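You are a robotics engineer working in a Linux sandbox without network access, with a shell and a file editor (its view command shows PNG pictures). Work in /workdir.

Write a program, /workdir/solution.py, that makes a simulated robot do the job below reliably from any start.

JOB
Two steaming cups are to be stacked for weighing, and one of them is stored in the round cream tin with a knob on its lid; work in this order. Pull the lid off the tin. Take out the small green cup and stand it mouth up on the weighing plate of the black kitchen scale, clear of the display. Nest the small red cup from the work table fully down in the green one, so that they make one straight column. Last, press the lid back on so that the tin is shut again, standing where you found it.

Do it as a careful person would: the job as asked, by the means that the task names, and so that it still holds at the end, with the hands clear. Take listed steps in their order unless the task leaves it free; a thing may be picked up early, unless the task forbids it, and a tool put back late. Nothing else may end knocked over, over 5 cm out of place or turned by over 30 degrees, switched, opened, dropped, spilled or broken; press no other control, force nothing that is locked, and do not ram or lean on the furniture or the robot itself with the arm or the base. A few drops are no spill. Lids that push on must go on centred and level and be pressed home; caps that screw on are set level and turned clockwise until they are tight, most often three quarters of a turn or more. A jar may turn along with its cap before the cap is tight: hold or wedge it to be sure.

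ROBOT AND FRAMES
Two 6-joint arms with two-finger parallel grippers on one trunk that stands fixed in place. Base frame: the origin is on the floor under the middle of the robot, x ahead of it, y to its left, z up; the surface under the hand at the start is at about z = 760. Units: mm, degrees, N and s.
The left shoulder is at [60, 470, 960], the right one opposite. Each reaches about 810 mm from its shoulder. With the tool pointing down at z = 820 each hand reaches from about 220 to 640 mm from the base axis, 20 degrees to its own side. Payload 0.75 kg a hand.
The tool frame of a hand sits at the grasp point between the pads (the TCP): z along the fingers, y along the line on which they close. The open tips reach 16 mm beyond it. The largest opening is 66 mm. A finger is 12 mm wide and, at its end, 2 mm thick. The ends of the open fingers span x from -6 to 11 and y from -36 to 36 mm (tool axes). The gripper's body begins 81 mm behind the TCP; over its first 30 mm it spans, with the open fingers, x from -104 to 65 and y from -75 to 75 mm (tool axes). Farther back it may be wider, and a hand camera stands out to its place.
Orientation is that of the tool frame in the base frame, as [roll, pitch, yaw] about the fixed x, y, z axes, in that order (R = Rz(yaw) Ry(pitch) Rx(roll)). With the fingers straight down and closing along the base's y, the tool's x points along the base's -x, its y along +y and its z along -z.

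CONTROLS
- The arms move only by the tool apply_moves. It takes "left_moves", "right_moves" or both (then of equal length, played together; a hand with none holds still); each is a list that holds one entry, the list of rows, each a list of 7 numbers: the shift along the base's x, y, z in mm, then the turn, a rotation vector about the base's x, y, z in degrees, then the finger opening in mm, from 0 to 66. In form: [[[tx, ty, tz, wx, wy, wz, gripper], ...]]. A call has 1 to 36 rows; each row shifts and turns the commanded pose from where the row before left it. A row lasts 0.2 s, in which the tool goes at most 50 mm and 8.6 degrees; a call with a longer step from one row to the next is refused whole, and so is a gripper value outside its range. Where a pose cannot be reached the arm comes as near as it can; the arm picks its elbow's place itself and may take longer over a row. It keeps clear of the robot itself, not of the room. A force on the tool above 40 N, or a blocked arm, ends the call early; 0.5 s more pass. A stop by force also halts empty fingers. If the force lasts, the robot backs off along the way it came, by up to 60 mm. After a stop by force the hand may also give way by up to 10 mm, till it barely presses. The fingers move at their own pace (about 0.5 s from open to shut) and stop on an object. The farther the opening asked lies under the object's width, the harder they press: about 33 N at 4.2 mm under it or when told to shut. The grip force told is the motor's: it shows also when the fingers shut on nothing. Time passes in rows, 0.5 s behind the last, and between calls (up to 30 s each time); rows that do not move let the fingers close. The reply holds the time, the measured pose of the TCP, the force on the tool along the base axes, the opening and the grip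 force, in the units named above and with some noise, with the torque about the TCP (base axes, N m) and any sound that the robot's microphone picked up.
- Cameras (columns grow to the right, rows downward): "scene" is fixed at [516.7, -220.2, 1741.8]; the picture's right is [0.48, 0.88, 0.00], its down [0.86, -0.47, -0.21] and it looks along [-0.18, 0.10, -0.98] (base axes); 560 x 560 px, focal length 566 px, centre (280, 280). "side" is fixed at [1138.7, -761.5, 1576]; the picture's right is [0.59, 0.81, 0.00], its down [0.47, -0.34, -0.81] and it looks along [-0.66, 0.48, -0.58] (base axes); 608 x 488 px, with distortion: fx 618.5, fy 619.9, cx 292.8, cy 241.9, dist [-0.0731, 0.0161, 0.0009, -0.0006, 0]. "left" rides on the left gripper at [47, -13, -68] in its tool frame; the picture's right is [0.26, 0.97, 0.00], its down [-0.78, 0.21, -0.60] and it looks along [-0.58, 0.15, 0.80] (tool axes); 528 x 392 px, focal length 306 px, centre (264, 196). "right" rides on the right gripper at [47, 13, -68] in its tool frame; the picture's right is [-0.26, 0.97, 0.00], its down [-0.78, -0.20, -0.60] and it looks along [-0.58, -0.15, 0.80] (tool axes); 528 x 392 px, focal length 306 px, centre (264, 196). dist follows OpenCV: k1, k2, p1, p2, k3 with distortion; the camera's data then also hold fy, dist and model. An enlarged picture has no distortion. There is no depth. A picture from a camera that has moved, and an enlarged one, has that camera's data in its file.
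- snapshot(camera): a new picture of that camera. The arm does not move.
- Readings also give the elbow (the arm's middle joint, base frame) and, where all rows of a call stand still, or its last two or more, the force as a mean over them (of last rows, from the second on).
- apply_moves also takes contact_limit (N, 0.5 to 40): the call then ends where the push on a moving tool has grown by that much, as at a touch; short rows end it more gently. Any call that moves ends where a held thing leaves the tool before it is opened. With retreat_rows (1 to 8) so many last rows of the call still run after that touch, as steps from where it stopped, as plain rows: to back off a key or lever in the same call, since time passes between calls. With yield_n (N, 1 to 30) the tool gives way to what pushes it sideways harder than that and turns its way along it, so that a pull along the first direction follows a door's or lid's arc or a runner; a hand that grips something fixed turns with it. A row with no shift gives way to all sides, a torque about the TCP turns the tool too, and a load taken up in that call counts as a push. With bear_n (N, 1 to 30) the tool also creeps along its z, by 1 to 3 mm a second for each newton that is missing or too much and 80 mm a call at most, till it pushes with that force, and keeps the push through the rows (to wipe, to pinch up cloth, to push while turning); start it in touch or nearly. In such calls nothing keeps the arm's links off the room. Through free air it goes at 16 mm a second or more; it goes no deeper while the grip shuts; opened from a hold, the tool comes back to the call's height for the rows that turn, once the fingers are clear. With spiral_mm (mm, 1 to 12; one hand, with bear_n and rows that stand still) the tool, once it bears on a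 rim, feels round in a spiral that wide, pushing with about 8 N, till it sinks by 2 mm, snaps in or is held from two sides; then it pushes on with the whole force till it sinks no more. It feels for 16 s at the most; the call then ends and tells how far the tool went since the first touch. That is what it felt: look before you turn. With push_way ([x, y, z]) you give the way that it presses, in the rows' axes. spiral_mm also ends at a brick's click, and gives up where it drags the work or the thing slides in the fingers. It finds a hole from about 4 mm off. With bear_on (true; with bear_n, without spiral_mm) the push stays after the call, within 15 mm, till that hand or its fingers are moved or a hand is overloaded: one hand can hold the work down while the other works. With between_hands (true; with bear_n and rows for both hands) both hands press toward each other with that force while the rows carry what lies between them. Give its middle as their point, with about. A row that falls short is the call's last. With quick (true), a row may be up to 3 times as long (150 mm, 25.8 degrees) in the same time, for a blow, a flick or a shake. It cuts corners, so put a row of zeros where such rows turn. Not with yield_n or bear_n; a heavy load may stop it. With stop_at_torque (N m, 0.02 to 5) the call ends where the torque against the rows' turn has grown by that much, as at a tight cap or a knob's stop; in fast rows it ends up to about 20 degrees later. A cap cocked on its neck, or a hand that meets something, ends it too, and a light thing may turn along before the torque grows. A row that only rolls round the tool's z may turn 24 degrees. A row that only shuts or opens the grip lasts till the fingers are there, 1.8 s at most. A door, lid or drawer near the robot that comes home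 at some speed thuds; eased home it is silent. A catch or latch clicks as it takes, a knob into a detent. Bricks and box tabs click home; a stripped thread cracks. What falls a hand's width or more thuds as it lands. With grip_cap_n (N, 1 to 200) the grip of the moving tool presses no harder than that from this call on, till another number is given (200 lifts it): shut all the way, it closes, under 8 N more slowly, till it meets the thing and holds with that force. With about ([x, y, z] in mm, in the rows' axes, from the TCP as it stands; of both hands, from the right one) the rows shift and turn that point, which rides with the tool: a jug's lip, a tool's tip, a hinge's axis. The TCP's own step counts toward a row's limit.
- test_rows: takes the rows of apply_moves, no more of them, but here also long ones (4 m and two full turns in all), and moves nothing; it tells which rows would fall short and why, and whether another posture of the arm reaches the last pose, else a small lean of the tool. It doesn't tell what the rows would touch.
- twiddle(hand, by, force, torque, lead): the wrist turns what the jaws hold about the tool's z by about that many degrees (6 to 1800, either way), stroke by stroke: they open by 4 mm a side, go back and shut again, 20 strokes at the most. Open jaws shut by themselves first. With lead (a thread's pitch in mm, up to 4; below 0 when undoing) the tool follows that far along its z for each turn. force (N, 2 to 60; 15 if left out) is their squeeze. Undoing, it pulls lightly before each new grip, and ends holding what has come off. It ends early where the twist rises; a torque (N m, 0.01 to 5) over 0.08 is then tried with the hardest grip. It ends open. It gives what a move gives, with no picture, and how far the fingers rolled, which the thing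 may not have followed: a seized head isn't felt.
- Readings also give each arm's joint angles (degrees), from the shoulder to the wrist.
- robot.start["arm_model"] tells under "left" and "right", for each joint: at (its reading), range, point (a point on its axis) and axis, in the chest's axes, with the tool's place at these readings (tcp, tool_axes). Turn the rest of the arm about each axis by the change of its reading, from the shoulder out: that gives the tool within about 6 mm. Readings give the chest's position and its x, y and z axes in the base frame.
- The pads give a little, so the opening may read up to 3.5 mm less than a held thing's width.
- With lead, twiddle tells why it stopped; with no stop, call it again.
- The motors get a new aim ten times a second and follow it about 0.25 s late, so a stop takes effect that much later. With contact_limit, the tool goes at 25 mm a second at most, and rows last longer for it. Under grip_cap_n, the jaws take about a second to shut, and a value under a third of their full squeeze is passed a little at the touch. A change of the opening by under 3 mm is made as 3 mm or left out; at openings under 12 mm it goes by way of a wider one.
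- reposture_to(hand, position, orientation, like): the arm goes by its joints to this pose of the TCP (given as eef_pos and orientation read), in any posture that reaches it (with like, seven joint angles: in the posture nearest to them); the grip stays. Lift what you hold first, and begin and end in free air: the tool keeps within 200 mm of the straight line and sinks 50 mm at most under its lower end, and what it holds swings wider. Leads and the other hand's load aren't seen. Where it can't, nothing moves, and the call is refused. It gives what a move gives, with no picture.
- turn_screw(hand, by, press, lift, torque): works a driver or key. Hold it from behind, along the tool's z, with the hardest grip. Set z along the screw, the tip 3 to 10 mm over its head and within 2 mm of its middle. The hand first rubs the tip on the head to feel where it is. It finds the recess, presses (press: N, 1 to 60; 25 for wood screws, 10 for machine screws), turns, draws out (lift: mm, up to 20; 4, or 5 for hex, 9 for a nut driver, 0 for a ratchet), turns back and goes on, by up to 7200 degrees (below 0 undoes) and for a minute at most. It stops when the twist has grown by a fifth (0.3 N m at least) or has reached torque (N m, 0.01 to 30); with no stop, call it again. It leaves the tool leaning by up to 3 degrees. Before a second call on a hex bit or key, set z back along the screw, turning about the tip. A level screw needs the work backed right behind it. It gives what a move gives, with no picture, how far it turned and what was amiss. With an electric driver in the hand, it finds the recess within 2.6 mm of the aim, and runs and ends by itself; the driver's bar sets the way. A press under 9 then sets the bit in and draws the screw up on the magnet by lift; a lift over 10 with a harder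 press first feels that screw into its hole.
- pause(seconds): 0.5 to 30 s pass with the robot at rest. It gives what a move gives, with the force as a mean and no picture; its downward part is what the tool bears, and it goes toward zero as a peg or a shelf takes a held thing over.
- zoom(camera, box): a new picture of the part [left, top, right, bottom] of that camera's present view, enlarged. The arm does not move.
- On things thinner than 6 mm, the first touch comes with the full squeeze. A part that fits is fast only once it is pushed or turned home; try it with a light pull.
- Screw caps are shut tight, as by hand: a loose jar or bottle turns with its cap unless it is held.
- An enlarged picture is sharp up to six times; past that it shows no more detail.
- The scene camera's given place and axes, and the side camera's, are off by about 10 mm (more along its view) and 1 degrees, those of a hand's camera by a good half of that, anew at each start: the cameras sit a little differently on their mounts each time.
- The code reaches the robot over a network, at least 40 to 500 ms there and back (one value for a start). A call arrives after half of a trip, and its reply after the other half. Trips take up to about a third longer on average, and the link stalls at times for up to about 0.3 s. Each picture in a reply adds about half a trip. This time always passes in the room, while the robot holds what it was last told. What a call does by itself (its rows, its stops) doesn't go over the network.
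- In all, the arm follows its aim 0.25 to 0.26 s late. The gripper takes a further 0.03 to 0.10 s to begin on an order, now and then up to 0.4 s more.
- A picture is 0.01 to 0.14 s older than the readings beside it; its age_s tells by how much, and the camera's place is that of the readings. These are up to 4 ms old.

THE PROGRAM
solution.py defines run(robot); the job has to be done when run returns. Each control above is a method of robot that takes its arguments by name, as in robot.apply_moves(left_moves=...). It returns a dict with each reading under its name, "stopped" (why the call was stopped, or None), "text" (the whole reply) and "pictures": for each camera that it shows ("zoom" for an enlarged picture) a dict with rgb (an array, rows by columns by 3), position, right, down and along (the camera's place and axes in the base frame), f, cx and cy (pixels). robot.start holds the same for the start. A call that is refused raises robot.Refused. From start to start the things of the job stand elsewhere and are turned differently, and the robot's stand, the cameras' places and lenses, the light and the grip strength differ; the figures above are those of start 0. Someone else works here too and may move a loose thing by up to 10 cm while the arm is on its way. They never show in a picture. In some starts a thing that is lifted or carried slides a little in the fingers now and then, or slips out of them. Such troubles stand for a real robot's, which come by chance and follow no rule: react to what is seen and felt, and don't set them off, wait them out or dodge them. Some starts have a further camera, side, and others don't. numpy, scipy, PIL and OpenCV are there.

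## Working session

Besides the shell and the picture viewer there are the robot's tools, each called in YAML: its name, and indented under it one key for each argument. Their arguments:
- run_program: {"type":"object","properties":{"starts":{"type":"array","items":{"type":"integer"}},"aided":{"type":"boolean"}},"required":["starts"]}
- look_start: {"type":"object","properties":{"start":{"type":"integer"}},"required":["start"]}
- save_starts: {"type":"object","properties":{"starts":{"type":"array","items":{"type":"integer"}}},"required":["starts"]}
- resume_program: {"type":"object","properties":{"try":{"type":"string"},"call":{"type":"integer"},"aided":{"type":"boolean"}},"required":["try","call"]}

Start 0 reads:
clock: 0.0
left_eef_pos: [353.2, 20.0, 989.1]
left_orientation: [179.4, -0.5, 179.9]
left_contact_force: [-0.1, 0.3, -0.2]
left_torque: [-0.01, 0.03, 0.01]
left_width: 65.9
left_grasp_force: 0.0
left_joint angles: [56.9, 41.4, 0.0, 40.4, 0.1, 99.1, 56.8]
left_elbow: [192.9, 266.9, 1145.8]
right_eef_pos: [314.6, -378.5, 1056.5]
right_orientation: [-179.8, -0.4, -180.0]
right_contact_force: [-0.2, 0.1, -1.4]
right_torque: [-0.02, -0.01, -0.01]
right_width: 65.9
right_grasp_force: 0.1
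right_joint angles: [19.8, -16.4, 0.0, 108.1, -0.1, 88.9, 19.7]
right_elbow: [33.9, -478.9, 1265.0]
chest position: [-0.1, -0.0, 960.1]
chest axes: [[1.0, 0.0, 0.0], [0.0, 1.0, 0.0], [0.0, 0.0, 1.0]]
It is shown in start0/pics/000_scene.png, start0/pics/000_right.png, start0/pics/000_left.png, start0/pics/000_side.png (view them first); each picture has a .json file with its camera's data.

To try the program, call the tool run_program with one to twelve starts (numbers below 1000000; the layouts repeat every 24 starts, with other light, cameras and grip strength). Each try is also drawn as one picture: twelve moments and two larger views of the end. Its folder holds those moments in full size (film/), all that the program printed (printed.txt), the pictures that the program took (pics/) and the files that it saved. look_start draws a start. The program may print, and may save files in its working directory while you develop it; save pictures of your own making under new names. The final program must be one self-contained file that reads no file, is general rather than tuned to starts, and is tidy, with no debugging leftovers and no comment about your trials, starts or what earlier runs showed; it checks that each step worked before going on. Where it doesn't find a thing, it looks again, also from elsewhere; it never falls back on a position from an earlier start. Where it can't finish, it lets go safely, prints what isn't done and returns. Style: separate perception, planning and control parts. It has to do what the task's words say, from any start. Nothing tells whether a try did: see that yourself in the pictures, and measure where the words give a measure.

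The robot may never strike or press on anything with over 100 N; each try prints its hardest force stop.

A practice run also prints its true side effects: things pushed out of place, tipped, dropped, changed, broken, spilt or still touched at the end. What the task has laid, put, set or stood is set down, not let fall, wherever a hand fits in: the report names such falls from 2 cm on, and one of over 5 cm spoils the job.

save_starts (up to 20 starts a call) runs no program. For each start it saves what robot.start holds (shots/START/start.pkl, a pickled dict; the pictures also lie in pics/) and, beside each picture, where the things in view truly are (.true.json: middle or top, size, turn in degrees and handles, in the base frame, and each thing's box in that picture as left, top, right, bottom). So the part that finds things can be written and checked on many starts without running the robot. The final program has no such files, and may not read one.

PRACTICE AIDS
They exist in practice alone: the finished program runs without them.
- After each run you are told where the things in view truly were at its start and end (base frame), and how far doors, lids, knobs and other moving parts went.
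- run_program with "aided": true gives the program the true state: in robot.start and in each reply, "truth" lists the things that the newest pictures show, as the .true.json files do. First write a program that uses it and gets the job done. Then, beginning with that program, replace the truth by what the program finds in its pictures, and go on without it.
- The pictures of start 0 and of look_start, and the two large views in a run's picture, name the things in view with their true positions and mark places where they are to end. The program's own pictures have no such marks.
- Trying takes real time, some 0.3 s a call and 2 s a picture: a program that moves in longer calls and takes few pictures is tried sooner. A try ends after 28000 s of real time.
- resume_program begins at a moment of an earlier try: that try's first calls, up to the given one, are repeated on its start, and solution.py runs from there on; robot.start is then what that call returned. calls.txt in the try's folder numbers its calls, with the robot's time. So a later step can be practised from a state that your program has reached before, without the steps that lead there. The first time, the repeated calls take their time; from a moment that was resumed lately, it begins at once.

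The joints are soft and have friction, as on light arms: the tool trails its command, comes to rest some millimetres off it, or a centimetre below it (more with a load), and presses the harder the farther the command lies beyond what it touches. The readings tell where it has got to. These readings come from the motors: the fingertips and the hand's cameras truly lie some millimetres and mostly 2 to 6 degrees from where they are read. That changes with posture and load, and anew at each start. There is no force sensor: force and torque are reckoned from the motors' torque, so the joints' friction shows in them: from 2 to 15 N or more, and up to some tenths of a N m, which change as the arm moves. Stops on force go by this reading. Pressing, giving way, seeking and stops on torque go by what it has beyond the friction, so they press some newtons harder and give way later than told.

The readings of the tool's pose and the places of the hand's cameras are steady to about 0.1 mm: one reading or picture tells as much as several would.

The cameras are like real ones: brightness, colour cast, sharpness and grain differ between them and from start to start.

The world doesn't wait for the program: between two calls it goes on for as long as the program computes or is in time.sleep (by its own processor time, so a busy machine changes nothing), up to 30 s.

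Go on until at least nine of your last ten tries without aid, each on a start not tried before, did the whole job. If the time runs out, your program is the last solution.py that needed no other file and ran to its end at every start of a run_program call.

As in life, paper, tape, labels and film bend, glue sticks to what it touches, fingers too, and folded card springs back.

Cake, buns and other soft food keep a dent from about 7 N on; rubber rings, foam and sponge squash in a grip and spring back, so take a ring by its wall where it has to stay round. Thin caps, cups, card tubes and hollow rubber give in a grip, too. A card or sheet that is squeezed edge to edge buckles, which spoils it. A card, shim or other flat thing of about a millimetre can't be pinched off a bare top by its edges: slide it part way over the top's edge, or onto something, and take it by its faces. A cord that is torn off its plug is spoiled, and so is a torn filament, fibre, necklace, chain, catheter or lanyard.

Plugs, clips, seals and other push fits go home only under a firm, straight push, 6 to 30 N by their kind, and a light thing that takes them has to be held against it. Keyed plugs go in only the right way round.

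```bash
cd /workdir; ls -laR . | head -50; cat start0/pics/*.json; nproc; free -g; python3 -c "import cv2, scipy, numpy; print(cv2.__version__, scipy.__version__, numpy.__version__)"; pip list 2>/dev/null
```

```text
.:
total 16
drwxr-xr-x  4 agent agent 4096 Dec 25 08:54 .
drwxr-xr-x 22 root  root  4096 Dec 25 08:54 ..
drwxr-xr-x  2 agent agent 4096 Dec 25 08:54 pics
drwxr-xr-x  3 agent agent 4096 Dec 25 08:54 start0

./pics:
total 8
drwxr-xr-x 2 agent agent 4096 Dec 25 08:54 .
drwxr-xr-x 4 agent agent 4096 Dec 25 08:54 ..

./start0:
total 12
drwxr-xr-x 3 agent agent 4096 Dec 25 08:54 .
drwxr-xr-x 4 agent agent 4096 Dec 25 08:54 ..
drwxr-xr-x 2 agent agent 4096 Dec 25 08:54 pics

./start0/pics:
total 1664
drwxr-xr-x 2 agent agent   4096 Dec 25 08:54 .
drwxr-xr-x 3 agent agent   4096 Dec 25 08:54 ..
-rw-r--r-- 1 agent agent    192 Jan  1  1970 000_left.json
-rw-r--r-- 1 agent agent 334062 Jan  1  1970 000_left.png
-rw-r--r-- 1 agent agent    199 Jan  1  1970 000_right.json
-rw-r--r-- 1 agent agent 323545 Jan  1  1970 000_right.png
-rw-r--r-- 1 agent agent    196 Jan  1  1970 000_scene.json
-rw-r--r-- 1 agent agent 507320 Jan  1  1970 000_scene.png
-rw-r--r-- 1 agent agent    273 Jan  1  1970 000_side.json
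-rw-r--r-- 1 agent agent 510457 Jan  1  1970 000_side.png
{"position": [306.8, 7.6, 1058.1], "right": [-0.2542, 0.967, 0.0133], "down": [0.7809, 0.1971, 0.5929], "along": [0.5706, 0.1612, -0.8053], "f": 306.4, "cx": 264.0, "cy": 196.0, "age_s": 0.02}{"position": [268.0, -366.3, 1124.7], "right": [0.2557, 0.9668, -0.0053], "down": [0.7802, -0.2031, 0.5916], "along": [0.5709, -0.1554, -0.8062], "f": 306.4, "cx": 264.0, "cy": 196.0, "age_s": 0.045}{"position": [516.7, -220.2, 1741.8], "right": [0.4759, 0.8795, 0.0], "down": [0.8607, -0.4657, -0.2056], "along": [-0.1808, 0.0978, -0.9786], "f": 566.4, "cx": 280.0, "cy": 280.0, "age_s": 0.044}{"position": [1138.7, -761.5, 1576.0], "right": [0.5865, 0.81, 0.0], "down": [0.4714, -0.3413, -0.8132], "along": [-0.6587, 0.4769, -0.582], "f": 618.5, "cx": 292.8, "cy": 241.9, "fy": 619.9, "dist": [-0.0731, 0.0161, 0.0009, -0.0006, 0], "model": "radial", "age_s": 0.078}2
               total        used        free      shared  buff/cache   available
Mem:               3           0           3           0           0           3
Swap:              0           0           0
4.12.0 1.16.1 2.3.5
```

View /workdir/start0/pics/000_scene.png

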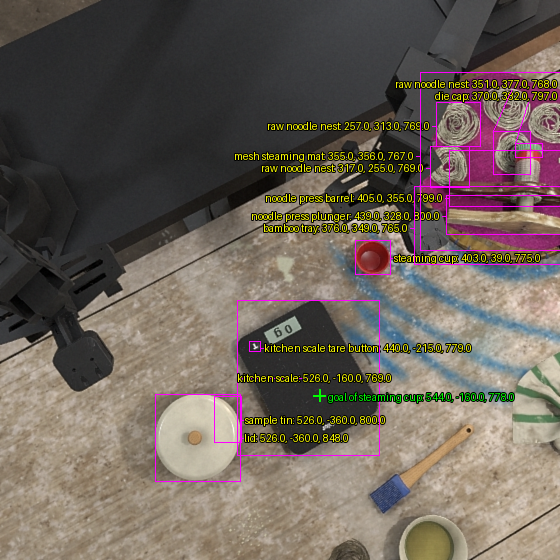

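View /workdir/start0/pics/000_side.png

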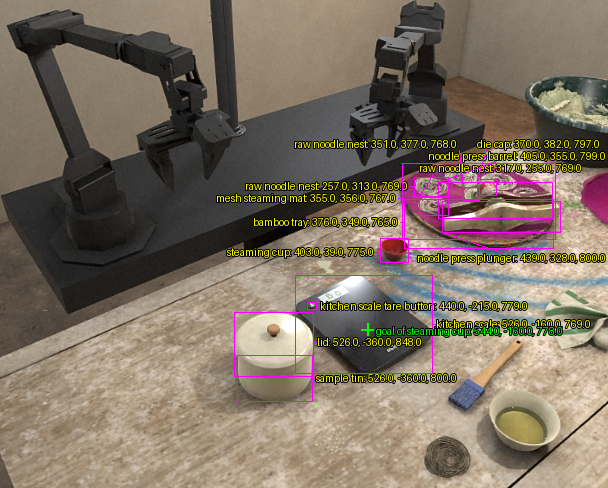

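View /workdir/start0/pics/000_left.png

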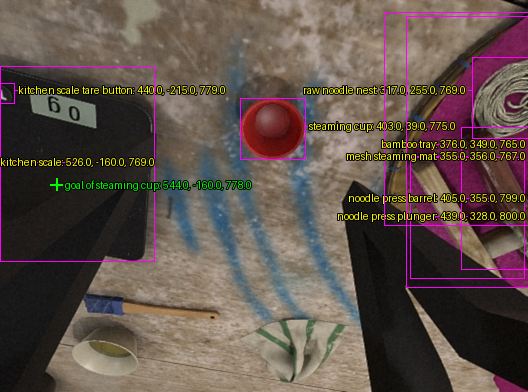

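View /workdir/start0/pics/000_right.png

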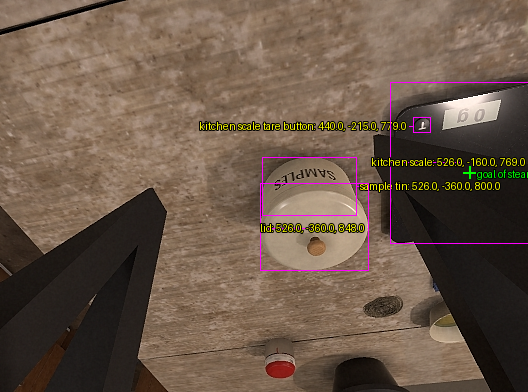

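save_starts:
  starts: [0,1,2,3,4,5,6,7,8,9,10,11]

```text
shots/0: start.pkl, pics/000_scene.true.json, pics/000_right.true.json, pics/000_left.true.json, pics/000_side.true.json
shots/1: start.pkl, pics/000_scene.true.json, pics/000_right.true.json, pics/000_left.true.json, pics/000_side.true.json
shots/2: start.pkl, pics/000_scene.true.json, pics/000_right.true.json, pics/000_left.true.json, pics/000_side.true.json
shots/3: start.pkl, pics/000_scene.true.json, pics/000_right.true.json, pics/000_left.true.json, pics/000_side.true.json
shots/4: start.pkl, pics/000_scene.true.json, pics/000_right.true.json, pics/000_left.true.json, pics/000_side.true.json
shots/5: start.pkl, pics/000_scene.true.json, pics/000_right.true.json, pics/000_left.true.json, pics/000_side.true.json
shots/6: start.pkl, pics/000_scene.true.json, pics/000_right.true.json, pics/000_left.true.json, pics/000_side.true.json
shots/7: start.pkl, pics/000_scene.true.json, pics/000_right.true.json, pics/000_left.true.json, pics/000_side.true.json
shots/8: start.pkl, pics/000_scene.true.json, pics/000_right.true.json, pics/000_left.true.json, pics/000_side.true.json
shots/9: start.pkl, pics/000_scene.true.json, pics/000_right.true.json, pics/000_left.true.json, pics/000_side.true.json
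shots/10: start.pkl, pics/000_scene.true.json, pics/000_right.true.json, pics/000_left.true.json, pics/000_side.true.json
shots/11: start.pkl, pics/000_scene.true.json, pics/000_right.true.json, pics/000_left.true.json, pics/000_side.true.json
```

```bash
cd /workdir; ls -R shots/0; python3 -c "
import json,pickle
for c in ['scene','left','right']:
    print(c)
    d=json.load(open(f'shots/0/pics/000_{c}.true.json'))
    print(json.dumps(d)[:6000])
s=pickle.load(open('shots/0/start.pkl','rb'))
for k,v in s.items():
    if k!='pictures': print(k,':',v)
print({k:{a:(b if a!='rgb' else b.shape) for a,b in v.items()} for k,v in s['pictures'].items()})
"
```

```text
shots/0:
pics
start.pkl

shots/0/pics:
000_left.json
000_left.png
000_left.true.json
000_right.json
000_right.png
000_right.true.json
000_scene.json
000_scene.png
000_scene.true.json
000_side.json
000_side.png
000_side.true.json
scene
{"time_s": 0.0, "things": [{"name": "sample tin", "centre": [526.0, -360.0, 800.0], "size": [126.0, 126.0, 80.0], "yaw": -90.0, "tilt": 0, "foot_top_z": [760.0, 840.0], "box": [214, 396, 241, 442]}, {"name": "kitchen scale pan", "top": [544.0, -160.0, 778.0], "size": [146.0, 140.0], "yaw": -90.0}, {"name": "steaming cup", "centre": [403.0, 39.0, 775.0], "size": [61.0, 61.0, 29.0], "yaw": -106.0, "tilt": 0, "foot_top_z": [760.0, 789.0], "box": [355, 240, 390, 274]}, {"name": "lid", "centre": [526.0, -360.0, 848.0], "size": [132.0, 132.0, 44.0], "yaw": -90.0, "tilt": 0, "foot_top_z": [826.0, 870.0], "handles": [[526.0, -360.0, 865.0]], "box": [155, 394, 240, 481]}, {"name": "raw noodle nest", "centre": [317.0, 255.0, 769.0], "corners": [[345.0, 231.0, 769.0], [340.0, 284.0, 768.0], [285.0, 274.0, 767.0], [298.0, 224.0, 769.0]], "top_z": 772.0, "box": [430, 146, 469, 187]}, {"name": "kitchen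 scale tare button", "centre": [440.0, -215.0, 779.0], "handles": [[440.0, -215.0, 781.0]], "moves": "slides", "axis": [0.0, 0.0, -1.0], "now": -0.0, "shut_open": [0.0, 2.0], "box": [249, 341, 260, 351]}, {"name": "kitchen scale", "centre": [526.0, -160.0, 769.0], "size": [170.0, 220.0, 18.0], "yaw": -90.0, "tilt": 0, "foot_top_z": [760.0, 778.0], "box": [237, 300, 379, 455]}, {"name": "noodle press plunger", "centre": [439.0, 328.0, 800.0], "size": [260.0, 70.0, 114.0], "yaw": -127.0, "tilt": 90, "foot_top_z": [744.0, 855.0], "handles": [[534.0, 374.0, 815.0], [421.0, 225.0, 785.0]], "box": [446, 195, 560, 234]}, {"name": "noodle press barrel", "centre": [405.0, 355.0, 799.0], "size": [260.0, 70.0, 94.0], "yaw": -127.0, "tilt": 92, "foot_top_z": [741.0, 856.0], "handles": [[492.0, 406.0, 816.0], [378.0, 257.0, 785.0]], "box": [449, 150, 560, 206]}, {"name": "raw noodle nest", "centre": [257.0, 313.0, 769.0], "corners": [[292.0, 331.0, 769.0], [234.0, 347.0, 770.0], [220.0, 295.0, 773.0], [275.0, 278.0, 768.0]], "top_z": 776.0, "box": [436, 102, 480, 146]}, {"name": "bamboo tray", "centre": [376.0, 349.0, 765.0], "size": [358.0, 358.0, 11.0], "yaw": -57.0, "tilt": 0, "foot_top_z": [760.0, 771.0], "box": [414, 186, 560, 264]}, {"name": "mesh steaming mat", "centre": [355.0, 356.0, 767.0], "corners": [[542.0, 372.0, 771.0], [371.0, 541.0, 774.0], [190.0, 354.0, 774.0], [353.0, 187.0, 769.0]], "top_z": 775.0, "own_corners": [[271.0, 507.0, 774.0], [219.0, 244.0, 774.0], [489.0, 262.0, 765.0], [493.0, 494.0, 773.0]], "lies_open": 1.0, "box": [420, 72, 560, 250]}, {"name": "die cap", "centre": [370.0, 382.0, 797.0], "size": [44.0, 44.0, 12.0], "yaw": -127.0, "tilt": 92, "foot_top_z": [771.0, 823.0], "box": [515, 143, 542, 157]}, {"name": "raw noodle nest", "centre": [351.0, 377.0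, 768.0], "corners": [[385.0, 394.0, 767.0], [334.0, 407.0, 767.0], [322.0, 356.0, 767.0], [372.0, 345.0, 767.0]], "top_z": 771.0, "box": [493, 131, 530, 174]}]}
left
{"time_s": 0.0, "things": [{"name": "sample tin", "centre": [526.0, -360.0, 800.0], "size": [126.0, 126.0, 80.0], "yaw": -90.0, "tilt": 0, "foot_top_z": [760.0, 840.0]}, {"name": "kitchen scale pan", "top": [544.0, -160.0, 778.0], "size": [146.0, 140.0], "yaw": -90.0}, {"name": "steaming cup", "centre": [403.0, 39.0, 775.0], "size": [61.0, 61.0, 29.0], "yaw": -106.0, "tilt": 0, "foot_top_z": [760.0, 789.0], "box": [240, 98, 305, 159]}, {"name": "lid", "centre": [526.0, -360.0, 848.0], "size": [132.0, 132.0, 44.0], "yaw": -90.0, "tilt": 0, "foot_top_z": [826.0, 870.0], "handles": [[526.0, -360.0, 865.0]]}, {"name": "raw noodle nest", "centre": [317.0, 255.0, 769.0], "corners": [[345.0, 231.0, 769.0], [340.0, 284.0, 768.0], [285.0, 274.0, 767.0], [298.0, 224.0, 769.0]], "top_z": 772.0, "box": [472, 57, 528, 138]}, {"name": "kitchen scale tare button", "centre": [440.0, -215.0, 779.0], "handles": [[440.0, -215.0, 781.0]], "moves": "slides", "axis": [0.0, 0.0, -1.0], "now": -0.0, "shut_open": [0.0, 2.0], "box": [0, 83, 14, 103]}, {"name": "kitchen scale", "centre": [526.0, -160.0, 769.0], "size": [170.0, 220.0, 18.0], "yaw": -90.0, "tilt": 0, "foot_top_z": [760.0, 778.0], "box": [0, 66, 154, 261]}, {"name": "noodle press plunger", "centre": [439.0, 328.0, 800.0], "size": [260.0, 70.0, 114.0], "yaw": -127.0, "tilt": 90, "foot_top_z": [744.0, 855.0], "handles": [[534.0, 374.0, 815.0], [421.0, 225.0, 785.0]], "box": [410, 157, 524, 278]}, {"name": "noodle press barrel", "centre": [405.0, 355.0, 799.0], "size": [260.0, 70.0, 94.0], "yaw": -127.0, "tilt": 92, "foot_top_z": [741.0, 856.0], "handles": [[492.0, 406.0,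 816.0], [378.0, 257.0, 785.0]], "box": [461, 127, 528, 269]}, {"name": "raw noodle nest", "centre": [257.0, 313.0, 769.0], "corners": [[292.0, 331.0, 769.0], [234.0, 347.0, 770.0], [220.0, 295.0, 773.0], [275.0, 278.0, 768.0]], "top_z": 776.0}, {"name": "bamboo tray", "centre": [376.0, 349.0, 765.0], "size": [358.0, 358.0, 11.0], "yaw": -57.0, "tilt": 0, "foot_top_z": [760.0, 771.0], "box": [384, 12, 528, 225]}, {"name": "mesh steaming mat", "centre": [355.0, 356.0, 767.0], "corners": [[542.0, 372.0, 771.0], [371.0, 541.0, 774.0], [190.0, 354.0, 774.0], [353.0, 187.0, 769.0]], "top_z": 775.0, "own_corners": [[271.0, 507.0, 774.0], [219.0, 244.0, 774.0], [489.0, 262.0, 765.0], [493.0, 494.0, 773.0]], "lies_open": 1.0, "box": [406, 16, 528, 287]}, {"name": "die cap", "centre": [370.0, 382.0, 797.0], "size": [44.0, 44.0, 12.0], "yaw": -127.0, "tilt": 92, "foot_top_z": [771.0, 823.0]}, {"name": "raw noodle nest", "centre": [351.0, 377.0, 768.0], "corners": [[385.0, 394.0, 767.0], [334.0, 407.0, 767.0], [322.0, 356.0, 767.0], [372.0, 345.0, 767.0]], "top_z": 771.0}]}
right
{"time_s": 0.0, "things": [{"name": "sample tin", "centre": [526.0, -360.0, 800.0], "size": [126.0, 126.0, 80.0], "yaw": -90.0, "tilt": 0, "foot_top_z": [760.0, 840.0], "box": [262, 157, 356, 215]}, {"name": "kitchen scale pan", "top": [544.0, -160.0, 778.0], "size": [146.0, 140.0], "yaw": -90.0}, {"name": "steaming cup", "centre": [403.0, 39.0, 775.0], "size": [61.0, 61.0, 29.0], "yaw": -106.0, "tilt": 0, "foot_top_z": [760.0, 789.0]}, {"name": "lid", "centre": [526.0, -360.0, 848.0], "size": [132.0, 132.0, 44.0], "yaw": -90.0, "tilt": 0, "foot_top_z": [826.0, 870.0], "handles": [[526.0, -360.0, 865.0]], "box": [260, 183, 368, 270]}, {"name": "raw noodle nest", "centre": [317.0, 255.0, 769.0], "corners":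 [[345.0, 231.0, 769.0], [340.0, 284.0, 768.0], [285.0, 274.0, 767.0], [298.0, 224.0, 769.0]], "top_z": 772.0}, {"name": "kitchen scale tare button", "centre": [440.0, -215.0, 779.0], "handles": [[440.0, -215.0, 781.0]], "moves": "slides", "axis": [0.0, 0.0, -1.0], "now": -0.0, "shut_open": [0.0, 2.0], "box": [413, 117, 430, 132]}, {"name": "kitchen scale", "centre": [526.0, -160.0, 769.0], "size": [170.0, 220.0, 18.0], "yaw": -90.0, "tilt": 0, "foot_top_z": [760.0, 778.0], "box": [390, 82, 528, 243]}, {"name": "noodle press plunger", "centre": [439.0, 328.0, 800.0], "size": [260.0, 70.0, 114.0], "yaw": -127.0, "tilt": 90, "foot_top_z": [744.0, 855.0], "handles": [[534.0, 374.0, 815.0], [421.0, 225.0, 785.0]]}, {"name": "noodle press barrel", "centre": [405.0, 355.0, 799.0], "size": [260.0, 70.0, 94.0], "yaw": -127.0, "tilt": 92, "foot_top_z": [741.0, 856.0], "handles": [[492.0, 406.0, 816.0], [378.0, 257.0, 785.0]]}, {"name": "raw noodle nest", "centre": [257.0, 313.0, 769.0], "corners": [[292.0, 331.0, 769.0], [234.0, 347.0, 770.0], [220.0, 295.0, 773.0], [275.0, 278.0, 768.0]], "top_z": 776.0}, {"name": "bamboo tray", "centre": [376.0, 349.0, 765.0], "size": [358.0, 358.0, 11.0], "yaw": -57.0, "tilt": 0, "foot_top_z": [760.0, 771.0]}, {"name": "mesh steaming mat", "centre": [355.0, 356.0, 767.0], "corners": [[542.0, 372.0, 771.0], [371.0, 541.0, 774.0], [190.0, 354.0, 774.0], [353.0, 187.0, 769.0]], "top_z": 775.0, "own_corners": [[271.0, 507.0, 774.0], [219.0, 244.0, 774.0], [489.0, 262.0, 765.0], [493.0, 494.0, 773.0]], "lies_open": 1.0}, {"name": "die cap", "centre": [370.0, 382.0, 797.0], "size": [44.0, 44.0, 12.0], "yaw": -127.0, "tilt": 92, "foot_top_z": [771.0, 823.0]}, {"name": "raw noodle nest", "centre": [351.0, 377.0, 768.0], "corners": [[385.0, 394.0, 767.0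], [334.0, 407.0, 767.0], [322.0, 356.0, 767.0], [372.0, 345.0, 767.0]], "top_z": 771.0}]}
stopped : None
text : clock: 0.0
left_eef_pos: [353.2, 20.0, 989.1]
left_orientation: [179.4, -0.5, 179.9]
left_contact_force: [-0.1, 0.3, -0.2]
left_torque: [-0.01, 0.03, 0.01]
left_width: 65.9
left_grasp_force: 0.0
left_joint angles: [56.9, 41.4, 0.0, 40.4, 0.1, 99.1, 56.8]
left_elbow: [192.9, 266.9, 1145.8]
right_eef_pos: [314.6, -378.5, 1056.5]
right_orientation: [-179.8, -0.4, -180.0]
right_contact_force: [-0.2, 0.1, -1.4]
right_torque: [-0.02, -0.01, -0.01]
right_width: 65.9
right_grasp_force: 0.1
right_joint angles: [19.8, -16.4, 0.0, 108.1, -0.1, 88.9, 19.7]
right_elbow: [33.9, -478.9, 1265.0]
chest position: [-0.1, -0.0, 960.1]
chest axes: [[1.0, 0.0, 0.0], [0.0, 1.0, 0.0], [0.0, 0.0, 1.0]]
clock : 0.0
left_eef_pos : [353.2, 20.0, 989.1]
left_orientation : [179.4, -0.5, 179.9]
left_contact_force : [-0.1, 0.3, -0.2]
left_torque : [-0.01, 0.03, 0.01]
left_width : 65.9
left_grasp_force : 0.0
left_joint angles : [56.9, 41.4, 0.0, 40.4, 0.1, 99.1, 56.8]
left_elbow : [192.9, 266.9, 1145.8]
right_eef_pos : [314.6, -378.5, 1056.5]
right_orientation : [-179.8, -0.4, -180.0]
right_contact_force : [-0.2, 0.1, -1.4]
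right_torque : [-0.02, -0.01, -0.01]
right_width : 65.9
right_grasp_force : 0.1
right_joint angles : [19.8, -16.4, 0.0, 108.1, -0.1, 88.9, 19.7]
right_elbow : [33.9, -478.9, 1265.0]
chest position : [-0.1, -0.0, 960.1]
chest axes : [[1.0, 0.0, 0.0], [0.0, 1.0, 0.0], [0.0, 0.0, 1.0]]
arm_model : {'left': {'at': [56.88, 41.36, 0.0, 40.39, 0.08, 99.06, 56.78], 'range': [[-175.0, 175.0], [-104.0, 70.0], [0.0, 0.0], [2.0, 178.0], [-175.0, 175.0], [-105.0, 126.0], [-175.0, 175.0]], 'point': [[60.0, 470.0, -48.1], [60.0, 470.0, 0.0], [60.0, 470.0, 0.0], [192.7, 266.5, 185.8], [300.9, 100.7, 214.5], [354.9, 17.9, 228.8], [354.0, 19.0, 124.1]], 'axis': [[0.0, 0.0, -1.0], [0.8376, 0.5463, 0.0], [0.0, 0.0, 0.0], [0.8376, 0.5463, 0.0], [-0.5407, 0.8289, -0.1435], [0.8377, 0.5462, -0.0014], [0.0089, -0.0111, 0.9999]], 'slides': [False, False, False, False, False, False, False], 'tcp': [353.2, 20.1, 29.1], 'tool_axes': [[-1.0, 0.0012, 0.0081], [0.0013, 0.9999, 0.0111], [-0.0081, 0.0111, -0.9999]]}, 'right': {'at': [19.82, -16.44, 0.0, 108.06, -0.07, 88.91, 19.73], 'range': [[-175.0, 175.0], [-104.0, 70.0], [0.0, 0.0], [2.0, 178.0], [-175.0, 175.0], [-105.0, 126.0], [-175.0, 175.0]], 'point': [[60.0, -470.0, -48.0], [60.0, -470.0, 0.0], [60.0, -470.0, 0.0], [33.9, -479.4, 304.6], [222.0, -411.6, 298.9], [316.0, -377.8, 296.1], [315.1, -378.2, 191.4]], 'axis': [[0.0, 0.0, 1.0], [-0.339, 0.9408, 0.0], [0.0, 0.0, 0.0], [-0.339, 0.9408, 0.0], [0.9404, 0.3389, -0.0282], [-0.339, 0.9408, -0.0013], [-0.0082, -0.0043, -1.0]], 'slides': [False, False, False, False, False, False, False], 'tcp': [314.4, -378.6, 96.4], 'tool_axes': [[-1.0, -0.0008, 0.0074], [-0.0008, 1.0, -0.0043], [-0.0074, -0.0043, -1.0]]}}
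{'scene': {'position': array([ 516.7, -220.2, 1741.8]), 'right': array([0.4759, 0.8795, 0.    ]), 'down': array([ 0.8607, -0.4657, -0.2056]), 'along': array([-0.1808,  0.0978, -0.9786]), 'f': 566.4, 'cx': 280.0, 'cy': 280.0, 'age_s': 0.044, 'rgb': (560, 560, 3)}, 'right': {'position': array([ 268. , -366.3, 1124.7]), 'right': array([ 0.2557,  0.9668, -0.0053]), 'down': array([ 0.7802, -0.2031,  0.5916]), 'along': array([ 0.5709, -0.1554, -0.8062]), 'f': 306.4, 'cx': 264.0, 'cy': 196.0, 'age_s': 0.045, 'rgb': (392, 528, 3)}, 'left': {'position': array([ 306.8,    7.6, 1058.1]), 'right': array([-0.2542,  0.967 ,  0.0133]), 'down': array([0.7809, 0.1971, 0.5929]), 'along': array([ 0.5706,  0.1612, -0.8053]), 'f': 306.4, 'cx': 264.0, 'cy': 196.0, 'age_s': 0.02, 'rgb': (392, 528, 3)}, 'side': {'position': array([1138.7, -761.5, 1576. ]), 'right': array([0.5865, 0.81  , 0.    ]), 'down': array([ 0.4714, -0.3413, -0.8132]), 'along': array([-0.6587,  0.4769, -0.582 ]), 'f': 618.5, 'cx': 292.8, 'cy': 241.9, 'fy': 619.9, 'dist': array([-0.0731,  0.0161,  0.0009, -0.0006,  0.    ]), 'model': 'radial', 'age_s': 0.078, 'rgb': (488, 608, 3)}}
```

save_starts:
  starts: [12,13,14,15,16,17,18,19,20,21,22,23]

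```text
shots/12: start.pkl, pics/000_scene.true.json, pics/000_right.true.json, pics/000_left.true.json, pics/000_side.true.json
shots/13: start.pkl, pics/000_scene.true.json, pics/000_right.true.json, pics/000_left.true.json, pics/000_side.true.json
shots/14: start.pkl, pics/000_scene.true.json, pics/000_right.true.json, pics/000_left.true.json, pics/000_side.true.json
shots/15: start.pkl, pics/000_scene.true.json, pics/000_right.true.json, pics/000_left.true.json, pics/000_side.true.json
shots/16: start.pkl, pics/000_scene.true.json, pics/000_right.true.json, pics/000_left.true.json, pics/000_side.true.json
shots/17: start.pkl, pics/000_scene.true.json, pics/000_right.true.json, pics/000_left.true.json, pics/000_side.true.json
shots/18: start.pkl, pics/000_scene.true.json, pics/000_right.true.json, pics/000_left.true.json, pics/000_side.true.json
shots/19: start.pkl, pics/000_scene.true.json, pics/000_right.true.json, pics/000_left.true.json, pics/000_side.true.json
shots/20: start.pkl, pics/000_scene.true.json, pics/000_right.true.json, pics/000_left.true.json, pics/000_side.true.json
shots/21: start.pkl, pics/000_scene.true.json, pics/000_right.true.json, pics/000_left.true.json, pics/000_side.true.json
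shots/22: start.pkl, pics/000_scene.true.json, pics/000_right.true.json, pics/000_left.true.json, pics/000_side.true.json
shots/23: start.pkl, pics/000_scene.true.json, pics/000_right.true.json, pics/000_left.true.json, pics/000_side.true.json
```

```bash
cd /workdir; mkdir -p dev view; cat > dev/sheet.py <<'E'
import pickle, numpy as np, cv2, json
for g in range(4):
    ims=[]
    for s in range(g*6,g*6+6):
        d=pickle.load(open(f'shots/{s}/start.pkl','rb'))
        im=d['pictures']['scene']['rgb'][:,:,::-1].copy()
        im=cv2.resize(im,(560,560))
        cv2.putText(im,str(s),(5,25),0,0.9,(0,255,255),2)
        ims.append(im)
    cv2.imwrite(f'view/scene{g}.png',np.vstack([np.hstack(ims[:3]),np.hstack(ims[3:])]))
for s in range(24):
    d=pickle.load(open(f'shots/{s}/start.pkl','rb'))
    th={}
    for c in d['pictures']:
        for t in json.load(open(f'shots/{s}/pics/000_{c}.true.json'))['things']:
            th[(t['name'],tuple(t.get('centre',t.get('top',[]))))]=t
    print(s,list(d['pictures']),d['pictures']['scene']['rgb'].shape,d['pictures']['scene']['position'],d['pictures']['scene']['f'], d['left_eef_pos'],d['right_eef_pos'],d['chest position'])
    for t in th.values():
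        if any(k in t['name'] for k in ['tin','cup','lid','scale']) and 'button' not in t['name']:
            print('    ',t['name'],t.get('centre',t.get('top')),t.get('size'),t.get('yaw'),t.get('foot_top_z'),t.get('handles',''))
E
python3 dev/sheet.py
```

```text
0 ['scene', 'right', 'left', 'side'] (560, 560, 3) [ 516.7 -220.2 1741.8] 566.4 [353.2, 20.0, 989.1] [314.6, -378.5, 1056.5] [-0.1, -0.0, 960.1]
     sample tin [526.0, -360.0, 800.0] [126.0, 126.0, 80.0] -90.0 [760.0, 840.0] 
     kitchen scale pan [544.0, -160.0, 778.0] [146.0, 140.0] -90.0 None 
     steaming cup [403.0, 39.0, 775.0] [61.0, 61.0, 29.0] -106.0 [760.0, 789.0] 
     lid [526.0, -360.0, 848.0] [132.0, 132.0, 44.0] -90.0 [826.0, 870.0] [[526.0, -360.0, 865.0]]
     kitchen scale [526.0, -160.0, 769.0] [170.0, 220.0, 18.0] -90.0 [760.0, 778.0] 
1 ['scene', 'right', 'left', 'side'] (560, 560, 3) [ 573.8 -345.9 1689.3] 603.1 [353.8, 10.1, 987.9] [336.7, -412.0, 1105.5] [0.1, -0.1, 959.8]
     sample tin [546.0, -360.0, 800.0] [126.0, 126.0, 80.0] -90.0 [760.0, 840.0] 
     kitchen scale pan [564.0, -160.0, 778.0] [146.0, 140.0] -90.0 None 
     steaming cup [495.0, 14.0, 775.0] [61.0, 61.0, 29.0] -45.0 [760.0, 789.0] 
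     kitchen scale [546.0, -160.0, 769.0] [170.0, 220.0, 18.0] -90.0 [760.0, 778.0] 
     lid [546.0, -360.0, 848.0] [132.0, 132.0, 44.0] -90.0 [826.0, 870.0] [[546.0, -360.0, 865.0]]
2 ['scene', 'right', 'left', 'side'] (560, 560, 3) [ 449.1  135.1 1693.8] 624.5 [289.4, 18.3, 1039.4] [292.0, -200.4, 1107.4] [-0.2, -0.0, 960.1]
     sample tin [450.0, -245.0, 800.0] [126.0, 126.0, 80.0] -90.0 [760.0, 840.0] 
     kitchen scale pan [468.0, -45.0, 778.0] [146.0, 140.0] -90.0 None 
     steaming cup [513.0, 185.0, 775.0] [61.0, 61.0, 29.0] 84.0 [760.0, 789.0] 
     lid [450.0, -245.0, 848.0] [132.0, 132.0, 44.0] -90.0 [826.0, 870.0] [[450.0, -245.0, 865.0]]
     kitchen scale [450.0, -45.0, 769.0] [170.0, 220.0, 18.0] -90.0 [760.0, 778.0] 
3 ['scene', 'right', 'left', 'side'] (560, 560, 3) [ 161.2   56.7 1677.8] 629.9 [331.2, 126.2, 1043.2] [328.4, -132.0, 1027.0] [-0.1, -0.1, 960.1]
     sample tin [338.0, -110.0, 800.0] [126.0, 126.0, 80.0] -90.0 [760.0, 840.0] 
     kitchen scale pan [356.0, 90.0, 778.0] [146.0, 140.0] -90.0 None 
     steaming cup [314.0, 236.0, 775.0] [61.0, 61.0, 29.0] 65.0 [760.0, 789.0] 
     lid [338.0, -110.0, 848.0] [132.0, 132.0, 44.0] -90.0 [826.0, 870.0] [[338.0, -110.0, 865.0]]
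     kitchen scale [338.0, 90.0, 769.0] [170.0, 220.0, 18.0] -90.0 [760.0, 778.0] 
4 ['scene', 'right', 'left', 'side'] (560, 560, 3) [ 563.8  -66.1 1639.2] 670.2 [271.8, 102.9, 1070.5] [315.0, -162.5, 1094.7] [-0.0, -0.0, 960.1]
     sample tin [411.0, -160.0, 800.0] [126.0, 126.0, 80.0] -90.0 [760.0, 840.0] 
     kitchen scale pan [429.0, 40.0, 778.0] [146.0, 140.0] -90.0 None 
     steaming cup [470.0, 184.0, 775.0] [61.0, 61.0, 29.0] -154.0 [760.0, 789.0] 
     lid [411.0, -160.0, 848.0] [132.0, 132.0, 44.0] -90.0 [826.0, 870.0] [[411.0, -160.0, 865.0]]
     kitchen scale [411.0, 40.0, 769.0] [170.0, 220.0, 18.0] -90.0 [760.0, 778.0] 
5 ['scene', 'right', 'left', 'side'] (560, 560, 3) [ 400.2  -31.6 1675. ] 624.8 [276.4, 88.3, 1052.9] [375.1, -185.1, 991.2] [-0.0, -0.0, 959.9]
     sample tin [450.0, -126.0, 800.0] [126.0, 126.0, 80.0] -90.0 [760.0, 840.0] 
     kitchen scale pan [468.0, 74.0, 778.0] [146.0, 140.0] -90.0 None 
     steaming cup [432.0, 214.0, 775.0] [61.0, 61.0, 29.0] 150.0 [760.0, 789.0] 
     lid [450.0, -126.0, 848.0] [132.0, 132.0, 44.0] -90.0 [826.0, 870.0] [[450.0, -126.0, 865.0]]
     kitchen scale [450.0, 74.0, 769.0] [170.0, 220.0, 18.0] -90.0 [760.0, 778.0] 
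6 ['scene', 'right', 'left', 'side'] (560, 560, 3) [  29.9  157.9 1670.5] 564.4 [370.7, 194.2, 1029.1] [377.4, -179.9, 991.0] [0.0, -0.1, 960.0]
     sample tin [378.0, -110.0, 800.0] [126.0, 126.0, 80.0] -90.0 [760.0, 840.0] 
     kitchen scale pan [396.0, 90.0, 778.0] [146.0, 140.0] -90.0 None 
     steaming cup [257.0, 229.0, 775.0] [61.0, 61.0, 29.0] -152.0 [760.0, 789.0] 
     lid [378.0, -110.0, 848.0] [132.0, 132.0, 44.0] -90.0 [826.0, 870.0] [[378.0, -110.0, 865.0]]
     kitchen scale [378.0, 90.0, 769.0] [170.0, 220.0, 18.0] -90.0 [760.0, 778.0] 
7 ['scene', 'right', 'left', 'side'] (560, 560, 3) [ 174.3   -8.2 1719.4] 566.9 [335.4, 115.7, 1046.5] [366.8, -200.8, 1013.0] [0.1, 0.1, 960.2]
     sample tin [420.0, -160.0, 800.0] [126.0, 126.0, 80.0] -90.0 [760.0, 840.0] 
     kitchen scale pan [438.0, 40.0, 778.0] [146.0, 140.0] -90.0 None 
     steaming cup [261.0, 182.0, 775.0] [61.0, 61.0, 29.0] 37.0 [760.0, 789.0] 
     lid [420.0, -160.0, 848.0] [132.0, 132.0, 44.0] -90.0 [826.0, 870.0] [[420.0, -160.0, 865.0]]
     kitchen scale [420.0, 40.0, 769.0] [170.0, 220.0, 18.0] -90.0 [760.0, 778.0] 
8 ['scene', 'right', 'left', 'side'] (560, 560, 3) [ 596.1 -277.  1638.5] 607.6 [287.9, 36.4, 1068.2] [335.4, -297.2, 1105.0] [0.1, -0.0, 960.1]
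     sample tin [450.0, -277.0, 800.0] [126.0, 126.0, 80.0] -90.0 [760.0, 840.0] 
     kitchen scale pan [468.0, -77.0, 778.0] [146.0, 140.0] -90.0 None 
     steaming cup [502.0, 91.0, 775.0] [61.0, 61.0, 29.0] 150.0 [760.0, 789.0] 
     lid [450.0, -277.0, 848.0] [132.0, 132.0, 44.0] -90.0 [826.0, 870.0] [[450.0, -277.0, 865.0]]
     kitchen scale [450.0, -77.0, 769.0] [170.0, 220.0, 18.0] -90.0 [760.0, 778.0] 
9 ['scene', 'right', 'left', 'side'] (560, 560, 3) [ 106.5  -64.8 1689.5] 529.4 [344.1, 84.0, 1037.4] [394.8, -285.1, 1035.5] [-0.1, 0.0, 960.0]
     sample tin [328.0, -160.0, 800.0] [126.0, 126.0, 80.0] -90.0 [760.0, 840.0] 
     kitchen scale pan [346.0, 40.0, 778.0] [146.0, 140.0] -90.0 None 
     steaming cup [315.0, 175.0, 775.0] [61.0, 61.0, 29.0] 99.0 [760.0, 789.0] 
     lid [328.0, -160.0, 848.0] [132.0, 132.0, 44.0] -90.0 [826.0, 870.0] [[328.0, -160.0, 865.0]]
     kitchen scale [328.0, 40.0, 769.0] [170.0, 220.0, 18.0] -90.0 [760.0, 778.0] 
10 ['scene', 'right', 'left', 'side'] (560, 560, 3) [ 112.9 -329.4 1730.1] 540.2 [354.2, 11.0, 987.8] [419.0, -412.9, 1016.5] [0.0, -0.1, 960.0]
     sample tin [450.0, -294.0, 800.0] [126.0, 126.0, 80.0] -90.0 [760.0, 840.0] 
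     kitchen scale pan [468.0, -94.0, 778.0] [146.0, 140.0] -90.0 None 
     steaming cup [318.0, 148.0, 775.0] [61.0, 61.0, 29.0] 56.0 [760.0, 789.0] 
     lid [450.0, -294.0, 848.0] [132.0, 132.0, 44.0] -90.0 [826.0, 870.0] [[450.0, -294.0, 865.0]]
     kitchen scale [450.0, -94.0, 769.0] [170.0, 220.0, 18.0] -90.0 [760.0, 778.0] 
11 ['scene', 'right', 'left', 'side'] (560, 560, 3) [ 408.9  132.1 1675.2] 732.4 [278.9, 77.9, 1057.9] [298.7, -190.5, 1112.4] [0.1, -0.0, 960.1]
     sample tin [411.0, -160.0, 800.0] [126.0, 126.0, 80.0] -90.0 [760.0, 840.0] 
     kitchen scale pan [429.0, 40.0, 778.0] [146.0, 140.0] -90.0 None 
     steaming cup [354.0, 194.0, 775.0] [61.0, 61.0, 29.0] 66.0 [760.0, 789.0] 
     lid [411.0, -160.0, 848.0] [132.0, 132.0, 44.0] -90.0 [826.0, 870.0] [[411.0, -160.0, 865.0]]
     kitchen scale [411.0, 40.0, 769.0] [170.0, 220.0, 18.0] -90.0 [760.0, 778.0] 
12 ['scene', 'right', 'left', 'side'] (560, 560, 3) [ 576.5 -139.3 1727.7] 706.1 [354.1, -2.6, 988.7] [424.1, -418.9, 1056.5] [-0.0, -0.1, 960.0]
     sample tin [450.0, -279.0, 800.0] [126.0, 126.0, 80.0] -90.0 [760.0, 840.0] 
     kitchen scale pan [468.0, -79.0, 778.0] [146.0, 140.0] -90.0 None 
     steaming cup [346.0, 103.0, 775.0] [61.0, 61.0, 29.0] 21.0 [760.0, 789.0] 
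     kitchen scale [450.0, -79.0, 769.0] [170.0, 220.0, 18.0] -90.0 [760.0, 778.0] 
     lid [450.0, -279.0, 848.0] [132.0, 132.0, 44.0] -90.0 [826.0, 870.0] [[450.0, -279.0, 865.0]]
13 ['scene', 'right', 'left', 'side'] (560, 560, 3) [ 672.9  -68.9 1669.2] 559.1 [349.8, 54.4, 989.1] [454.0, -350.8, 1024.6] [-0.0, 0.1, 959.9]
     sample tin [440.0, -210.0, 800.0] [126.0, 126.0, 80.0] -90.0 [760.0, 840.0] 
     kitchen scale pan [458.0, -10.0, 778.0] [146.0, 140.0] -90.0 None 
     steaming cup [437.0, 188.0, 775.0] [61.0, 61.0, 29.0] 40.0 [760.0, 789.0] 
     lid [440.0, -210.0, 848.0] [132.0, 132.0, 44.0] -90.0 [826.0, 870.0] [[440.0, -210.0, 865.0]]
     kitchen scale [440.0, -10.0, 769.0] [170.0, 220.0, 18.0] -90.0 [760.0, 778.0] 
14 ['scene', 'right', 'left', 'side'] (560, 560, 3) [ 576.9 -157.6 1692.4] 633.6 [354.1, 7.7, 989.3] [351.1, -335.0, 1094.3] [-0.0, -0.0, 960.0]
     sample tin [450.0, -243.0, 800.0] [126.0, 126.0, 80.0] -90.0 [760.0, 840.0] 
     kitchen scale pan [468.0, -43.0, 778.0] [146.0, 140.0] -90.0 None 
     steaming cup [369.0, 139.0, 775.0] [61.0, 61.0, 29.0] -22.0 [760.0, 789.0] 
     kitchen scale [450.0, -43.0, 769.0] [170.0, 220.0, 18.0] -90.0 [760.0, 778.0] 
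     lid [450.0, -243.0, 848.0] [132.0, 132.0, 44.0] -90.0 [826.0, 870.0] [[450.0, -243.0, 865.0]]
15 ['scene', 'right', 'left', 'side'] (560, 560, 3) [ 343.6   52.8 1791.5] 645.0 [354.2, -3.4, 988.6] [385.7, -460.9, 1066.6] [0.1, -0.0, 960.0]
     sample tin [450.0, -335.0, 800.0] [126.0, 126.0, 80.0] -90.0 [760.0, 840.0] 
     kitchen scale pan [468.0, -135.0, 778.0] [146.0, 140.0] -90.0 None 
     steaming cup [345.0, 142.0, 775.0] [61.0, 61.0, 29.0] 39.0 [760.0, 789.0] 
     lid [450.0, -335.0, 848.0] [132.0, 132.0, 44.0] -90.0 [826.0, 870.0] [[450.0, -335.0, 865.0]]
     kitchen scale [450.0, -135.0, 769.0] [170.0, 220.0, 18.0] -90.0 [760.0, 778.0] 
16 ['scene', 'right', 'left', 'side'] (560, 560, 3) [ 453.8  285.1 1641.5] 627.0 [312.4, 167.8, 1061.3] [325.1, -139.5, 1023.5] [0.0, 0.1, 960.2]
     sample tin [450.0, -72.0, 800.0] [126.0, 126.0, 80.0] -90.0 [760.0, 840.0] 
     kitchen scale pan [468.0, 128.0, 778.0] [146.0, 140.0] -90.0 None 
     steaming cup [472.0, 273.0, 775.0] [61.0, 61.0, 29.0] 161.0 [760.0, 789.0] 
     lid [450.0, -72.0, 848.0] [132.0, 132.0, 44.0] -90.0 [826.0, 870.0] [[450.0, -72.0, 865.0]]
     kitchen scale [450.0, 128.0, 769.0] [170.0, 220.0, 18.0] -90.0 [760.0, 778.0] 
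17 ['scene', 'right', 'left', 'side'] (560, 560, 3) [ 466.1    2.4 1703.9] 765.0 [353.1, 30.6, 988.7] [317.8, -272.5, 1073.9] [-0.1, -0.0, 959.9]
     sample tin [450.0, -274.0, 800.0] [126.0, 126.0, 80.0] -90.0 [760.0, 840.0] 
     kitchen scale pan [468.0, -74.0, 778.0] [146.0, 140.0] -90.0 None 
     steaming cup [430.0, 112.0, 775.0] [61.0, 61.0, 29.0] 28.0 [760.0, 789.0] 
     kitchen scale [450.0, -74.0, 769.0] [170.0, 220.0, 18.0] -90.0 [760.0, 778.0] 
     lid [450.0, -274.0, 848.0] [132.0, 132.0, 44.0] -90.0 [826.0, 870.0] [[450.0, -274.0, 865.0]]
18 ['scene', 'right', 'left', 'side'] (560, 560, 3) [ 633.6   -8.2 1693.2] 538.7 [353.0, 24.9, 988.8] [347.4, -325.1, 1066.2] [-0.1, -0.1, 960.2]
     sample tin [500.0, -324.0, 800.0] [126.0, 126.0, 80.0] -90.0 [760.0, 840.0] 
     kitchen scale pan [518.0, -124.0, 778.0] [146.0, 140.0] -90.0 None 
     steaming cup [459.0, 85.0, 775.0] [61.0, 61.0, 29.0] 161.0 [760.0, 789.0] 
     lid [500.0, -324.0, 848.0] [132.0, 132.0, 44.0] -90.0 [826.0, 870.0] [[500.0, -324.0, 865.0]]
     kitchen scale [500.0, -124.0, 769.0] [170.0, 220.0, 18.0] -90.0 [760.0, 778.0] 
19 ['scene', 'right', 'left', 'side'] (560, 560, 3) [ 553.6   -4.8 1677.7] 619.4 [285.1, 54.4, 1054.0] [319.0, -271.0, 1097.8] [-0.2, 0.1, 960.2]
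     sample tin [448.0, -210.0, 800.0] [126.0, 126.0, 80.0] -90.0 [760.0, 840.0] 
     kitchen scale pan [466.0, -10.0, 778.0] [146.0, 140.0] -90.0 None 
     steaming cup [420.0, 171.0, 775.0] [61.0, 61.0, 29.0] 96.0 [760.0, 789.0] 
     lid [448.0, -210.0, 848.0] [132.0, 132.0, 44.0] -90.0 [826.0, 870.0] [[448.0, -210.0, 865.0]]
     kitchen scale [448.0, -10.0, 769.0] [170.0, 220.0, 18.0] -90.0 [760.0, 778.0] 
20 ['scene', 'right', 'left', 'side'] (560, 560, 3) [ 579.3 -239.5 1660.2] 583.6 [289.7, -7.0, 1011.0] [393.3, -385.8, 1095.0] [0.1, 0.1, 960.0]
     sample tin [450.0, -282.0, 800.0] [126.0, 126.0, 80.0] -90.0 [760.0, 840.0] 
     kitchen scale pan [468.0, -82.0, 778.0] [146.0, 140.0] -90.0 None 
     steaming cup [527.0, 79.0, 775.0] [61.0, 61.0, 29.0] 35.0 [760.0, 789.0] 
     lid [450.0, -282.0, 848.0] [132.0, 132.0, 44.0] -90.0 [826.0, 870.0] [[450.0, -282.0, 865.0]]
     kitchen scale [450.0, -82.0, 769.0] [170.0, 220.0, 18.0] -90.0 [760.0, 778.0] 
21 ['scene', 'right', 'left', 'side'] (560, 560, 3) [ 548.2   43.8 1665.2] 769.3 [340.8, 95.5, 1037.4] [359.8, -213.1, 1030.5] [0.1, -0.0, 959.9]
     sample tin [449.0, -210.0, 800.0] [126.0, 126.0, 80.0] -90.0 [760.0, 840.0] 
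     kitchen scale pan [467.0, -10.0, 778.0] [146.0, 140.0] -90.0 None 
     steaming cup [401.0, 135.0, 775.0] [61.0, 61.0, 29.0] 96.0 [760.0, 789.0] 
     lid [449.0, -210.0, 848.0] [132.0, 132.0, 44.0] -90.0 [826.0, 870.0] [[449.0, -210.0, 865.0]]
     kitchen scale [449.0, -10.0, 769.0] [170.0, 220.0, 18.0] -90.0 [760.0, 778.0] 
22 ['scene', 'right', 'left', 'side'] (560, 560, 3) [ 295.9  134.9 1861.2] 769.3 [395.5, 469.7, 1036.6] [291.1, -359.7, 1118.3] [0.1, -0.0, 959.9]
     sample tin [331.0, -360.0, 800.0] [126.0, 126.0, 80.0] -90.0 [760.0, 840.0] 
     kitchen scale pan [349.0, -160.0, 778.0] [146.0, 140.0] -90.0 None 
     steaming cup [284.0, -23.0, 775.0] [61.0, 61.0, 29.0] -89.0 [760.0, 789.0] 
     lid [331.0, -360.0, 848.0] [132.0, 132.0, 44.0] -90.0 [826.0, 870.0] [[331.0, -360.0, 865.0]]
23 ['scene', 'right', 'left', 'side'] (560, 560, 3) [ 415.2  233.3 2032.4] 769.3 [322.7, 146.2, 1019.3] [333.4, -119.1, 1014.6] [-0.1, -0.1, 960.1]
     sample tin [341.0, -110.0, 800.0] [126.0, 126.0, 80.0] -90.0 [760.0, 840.0] 
     kitchen scale pan [359.0, 90.0, 778.0] [146.0, 140.0] -90.0 None 
     steaming cup [434.0, 279.0, 775.0] [61.0, 61.0, 29.0] -142.0 [760.0, 789.0] 
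     lid [341.0, -110.0, 848.0] [132.0, 132.0, 44.0] -90.0 [826.0, 870.0] [[341.0, -110.0, 865.0]]
     kitchen scale [341.0, 90.0, 769.0] [170.0, 220.0, 18.0] -90.0 [760.0, 778.0] 
```

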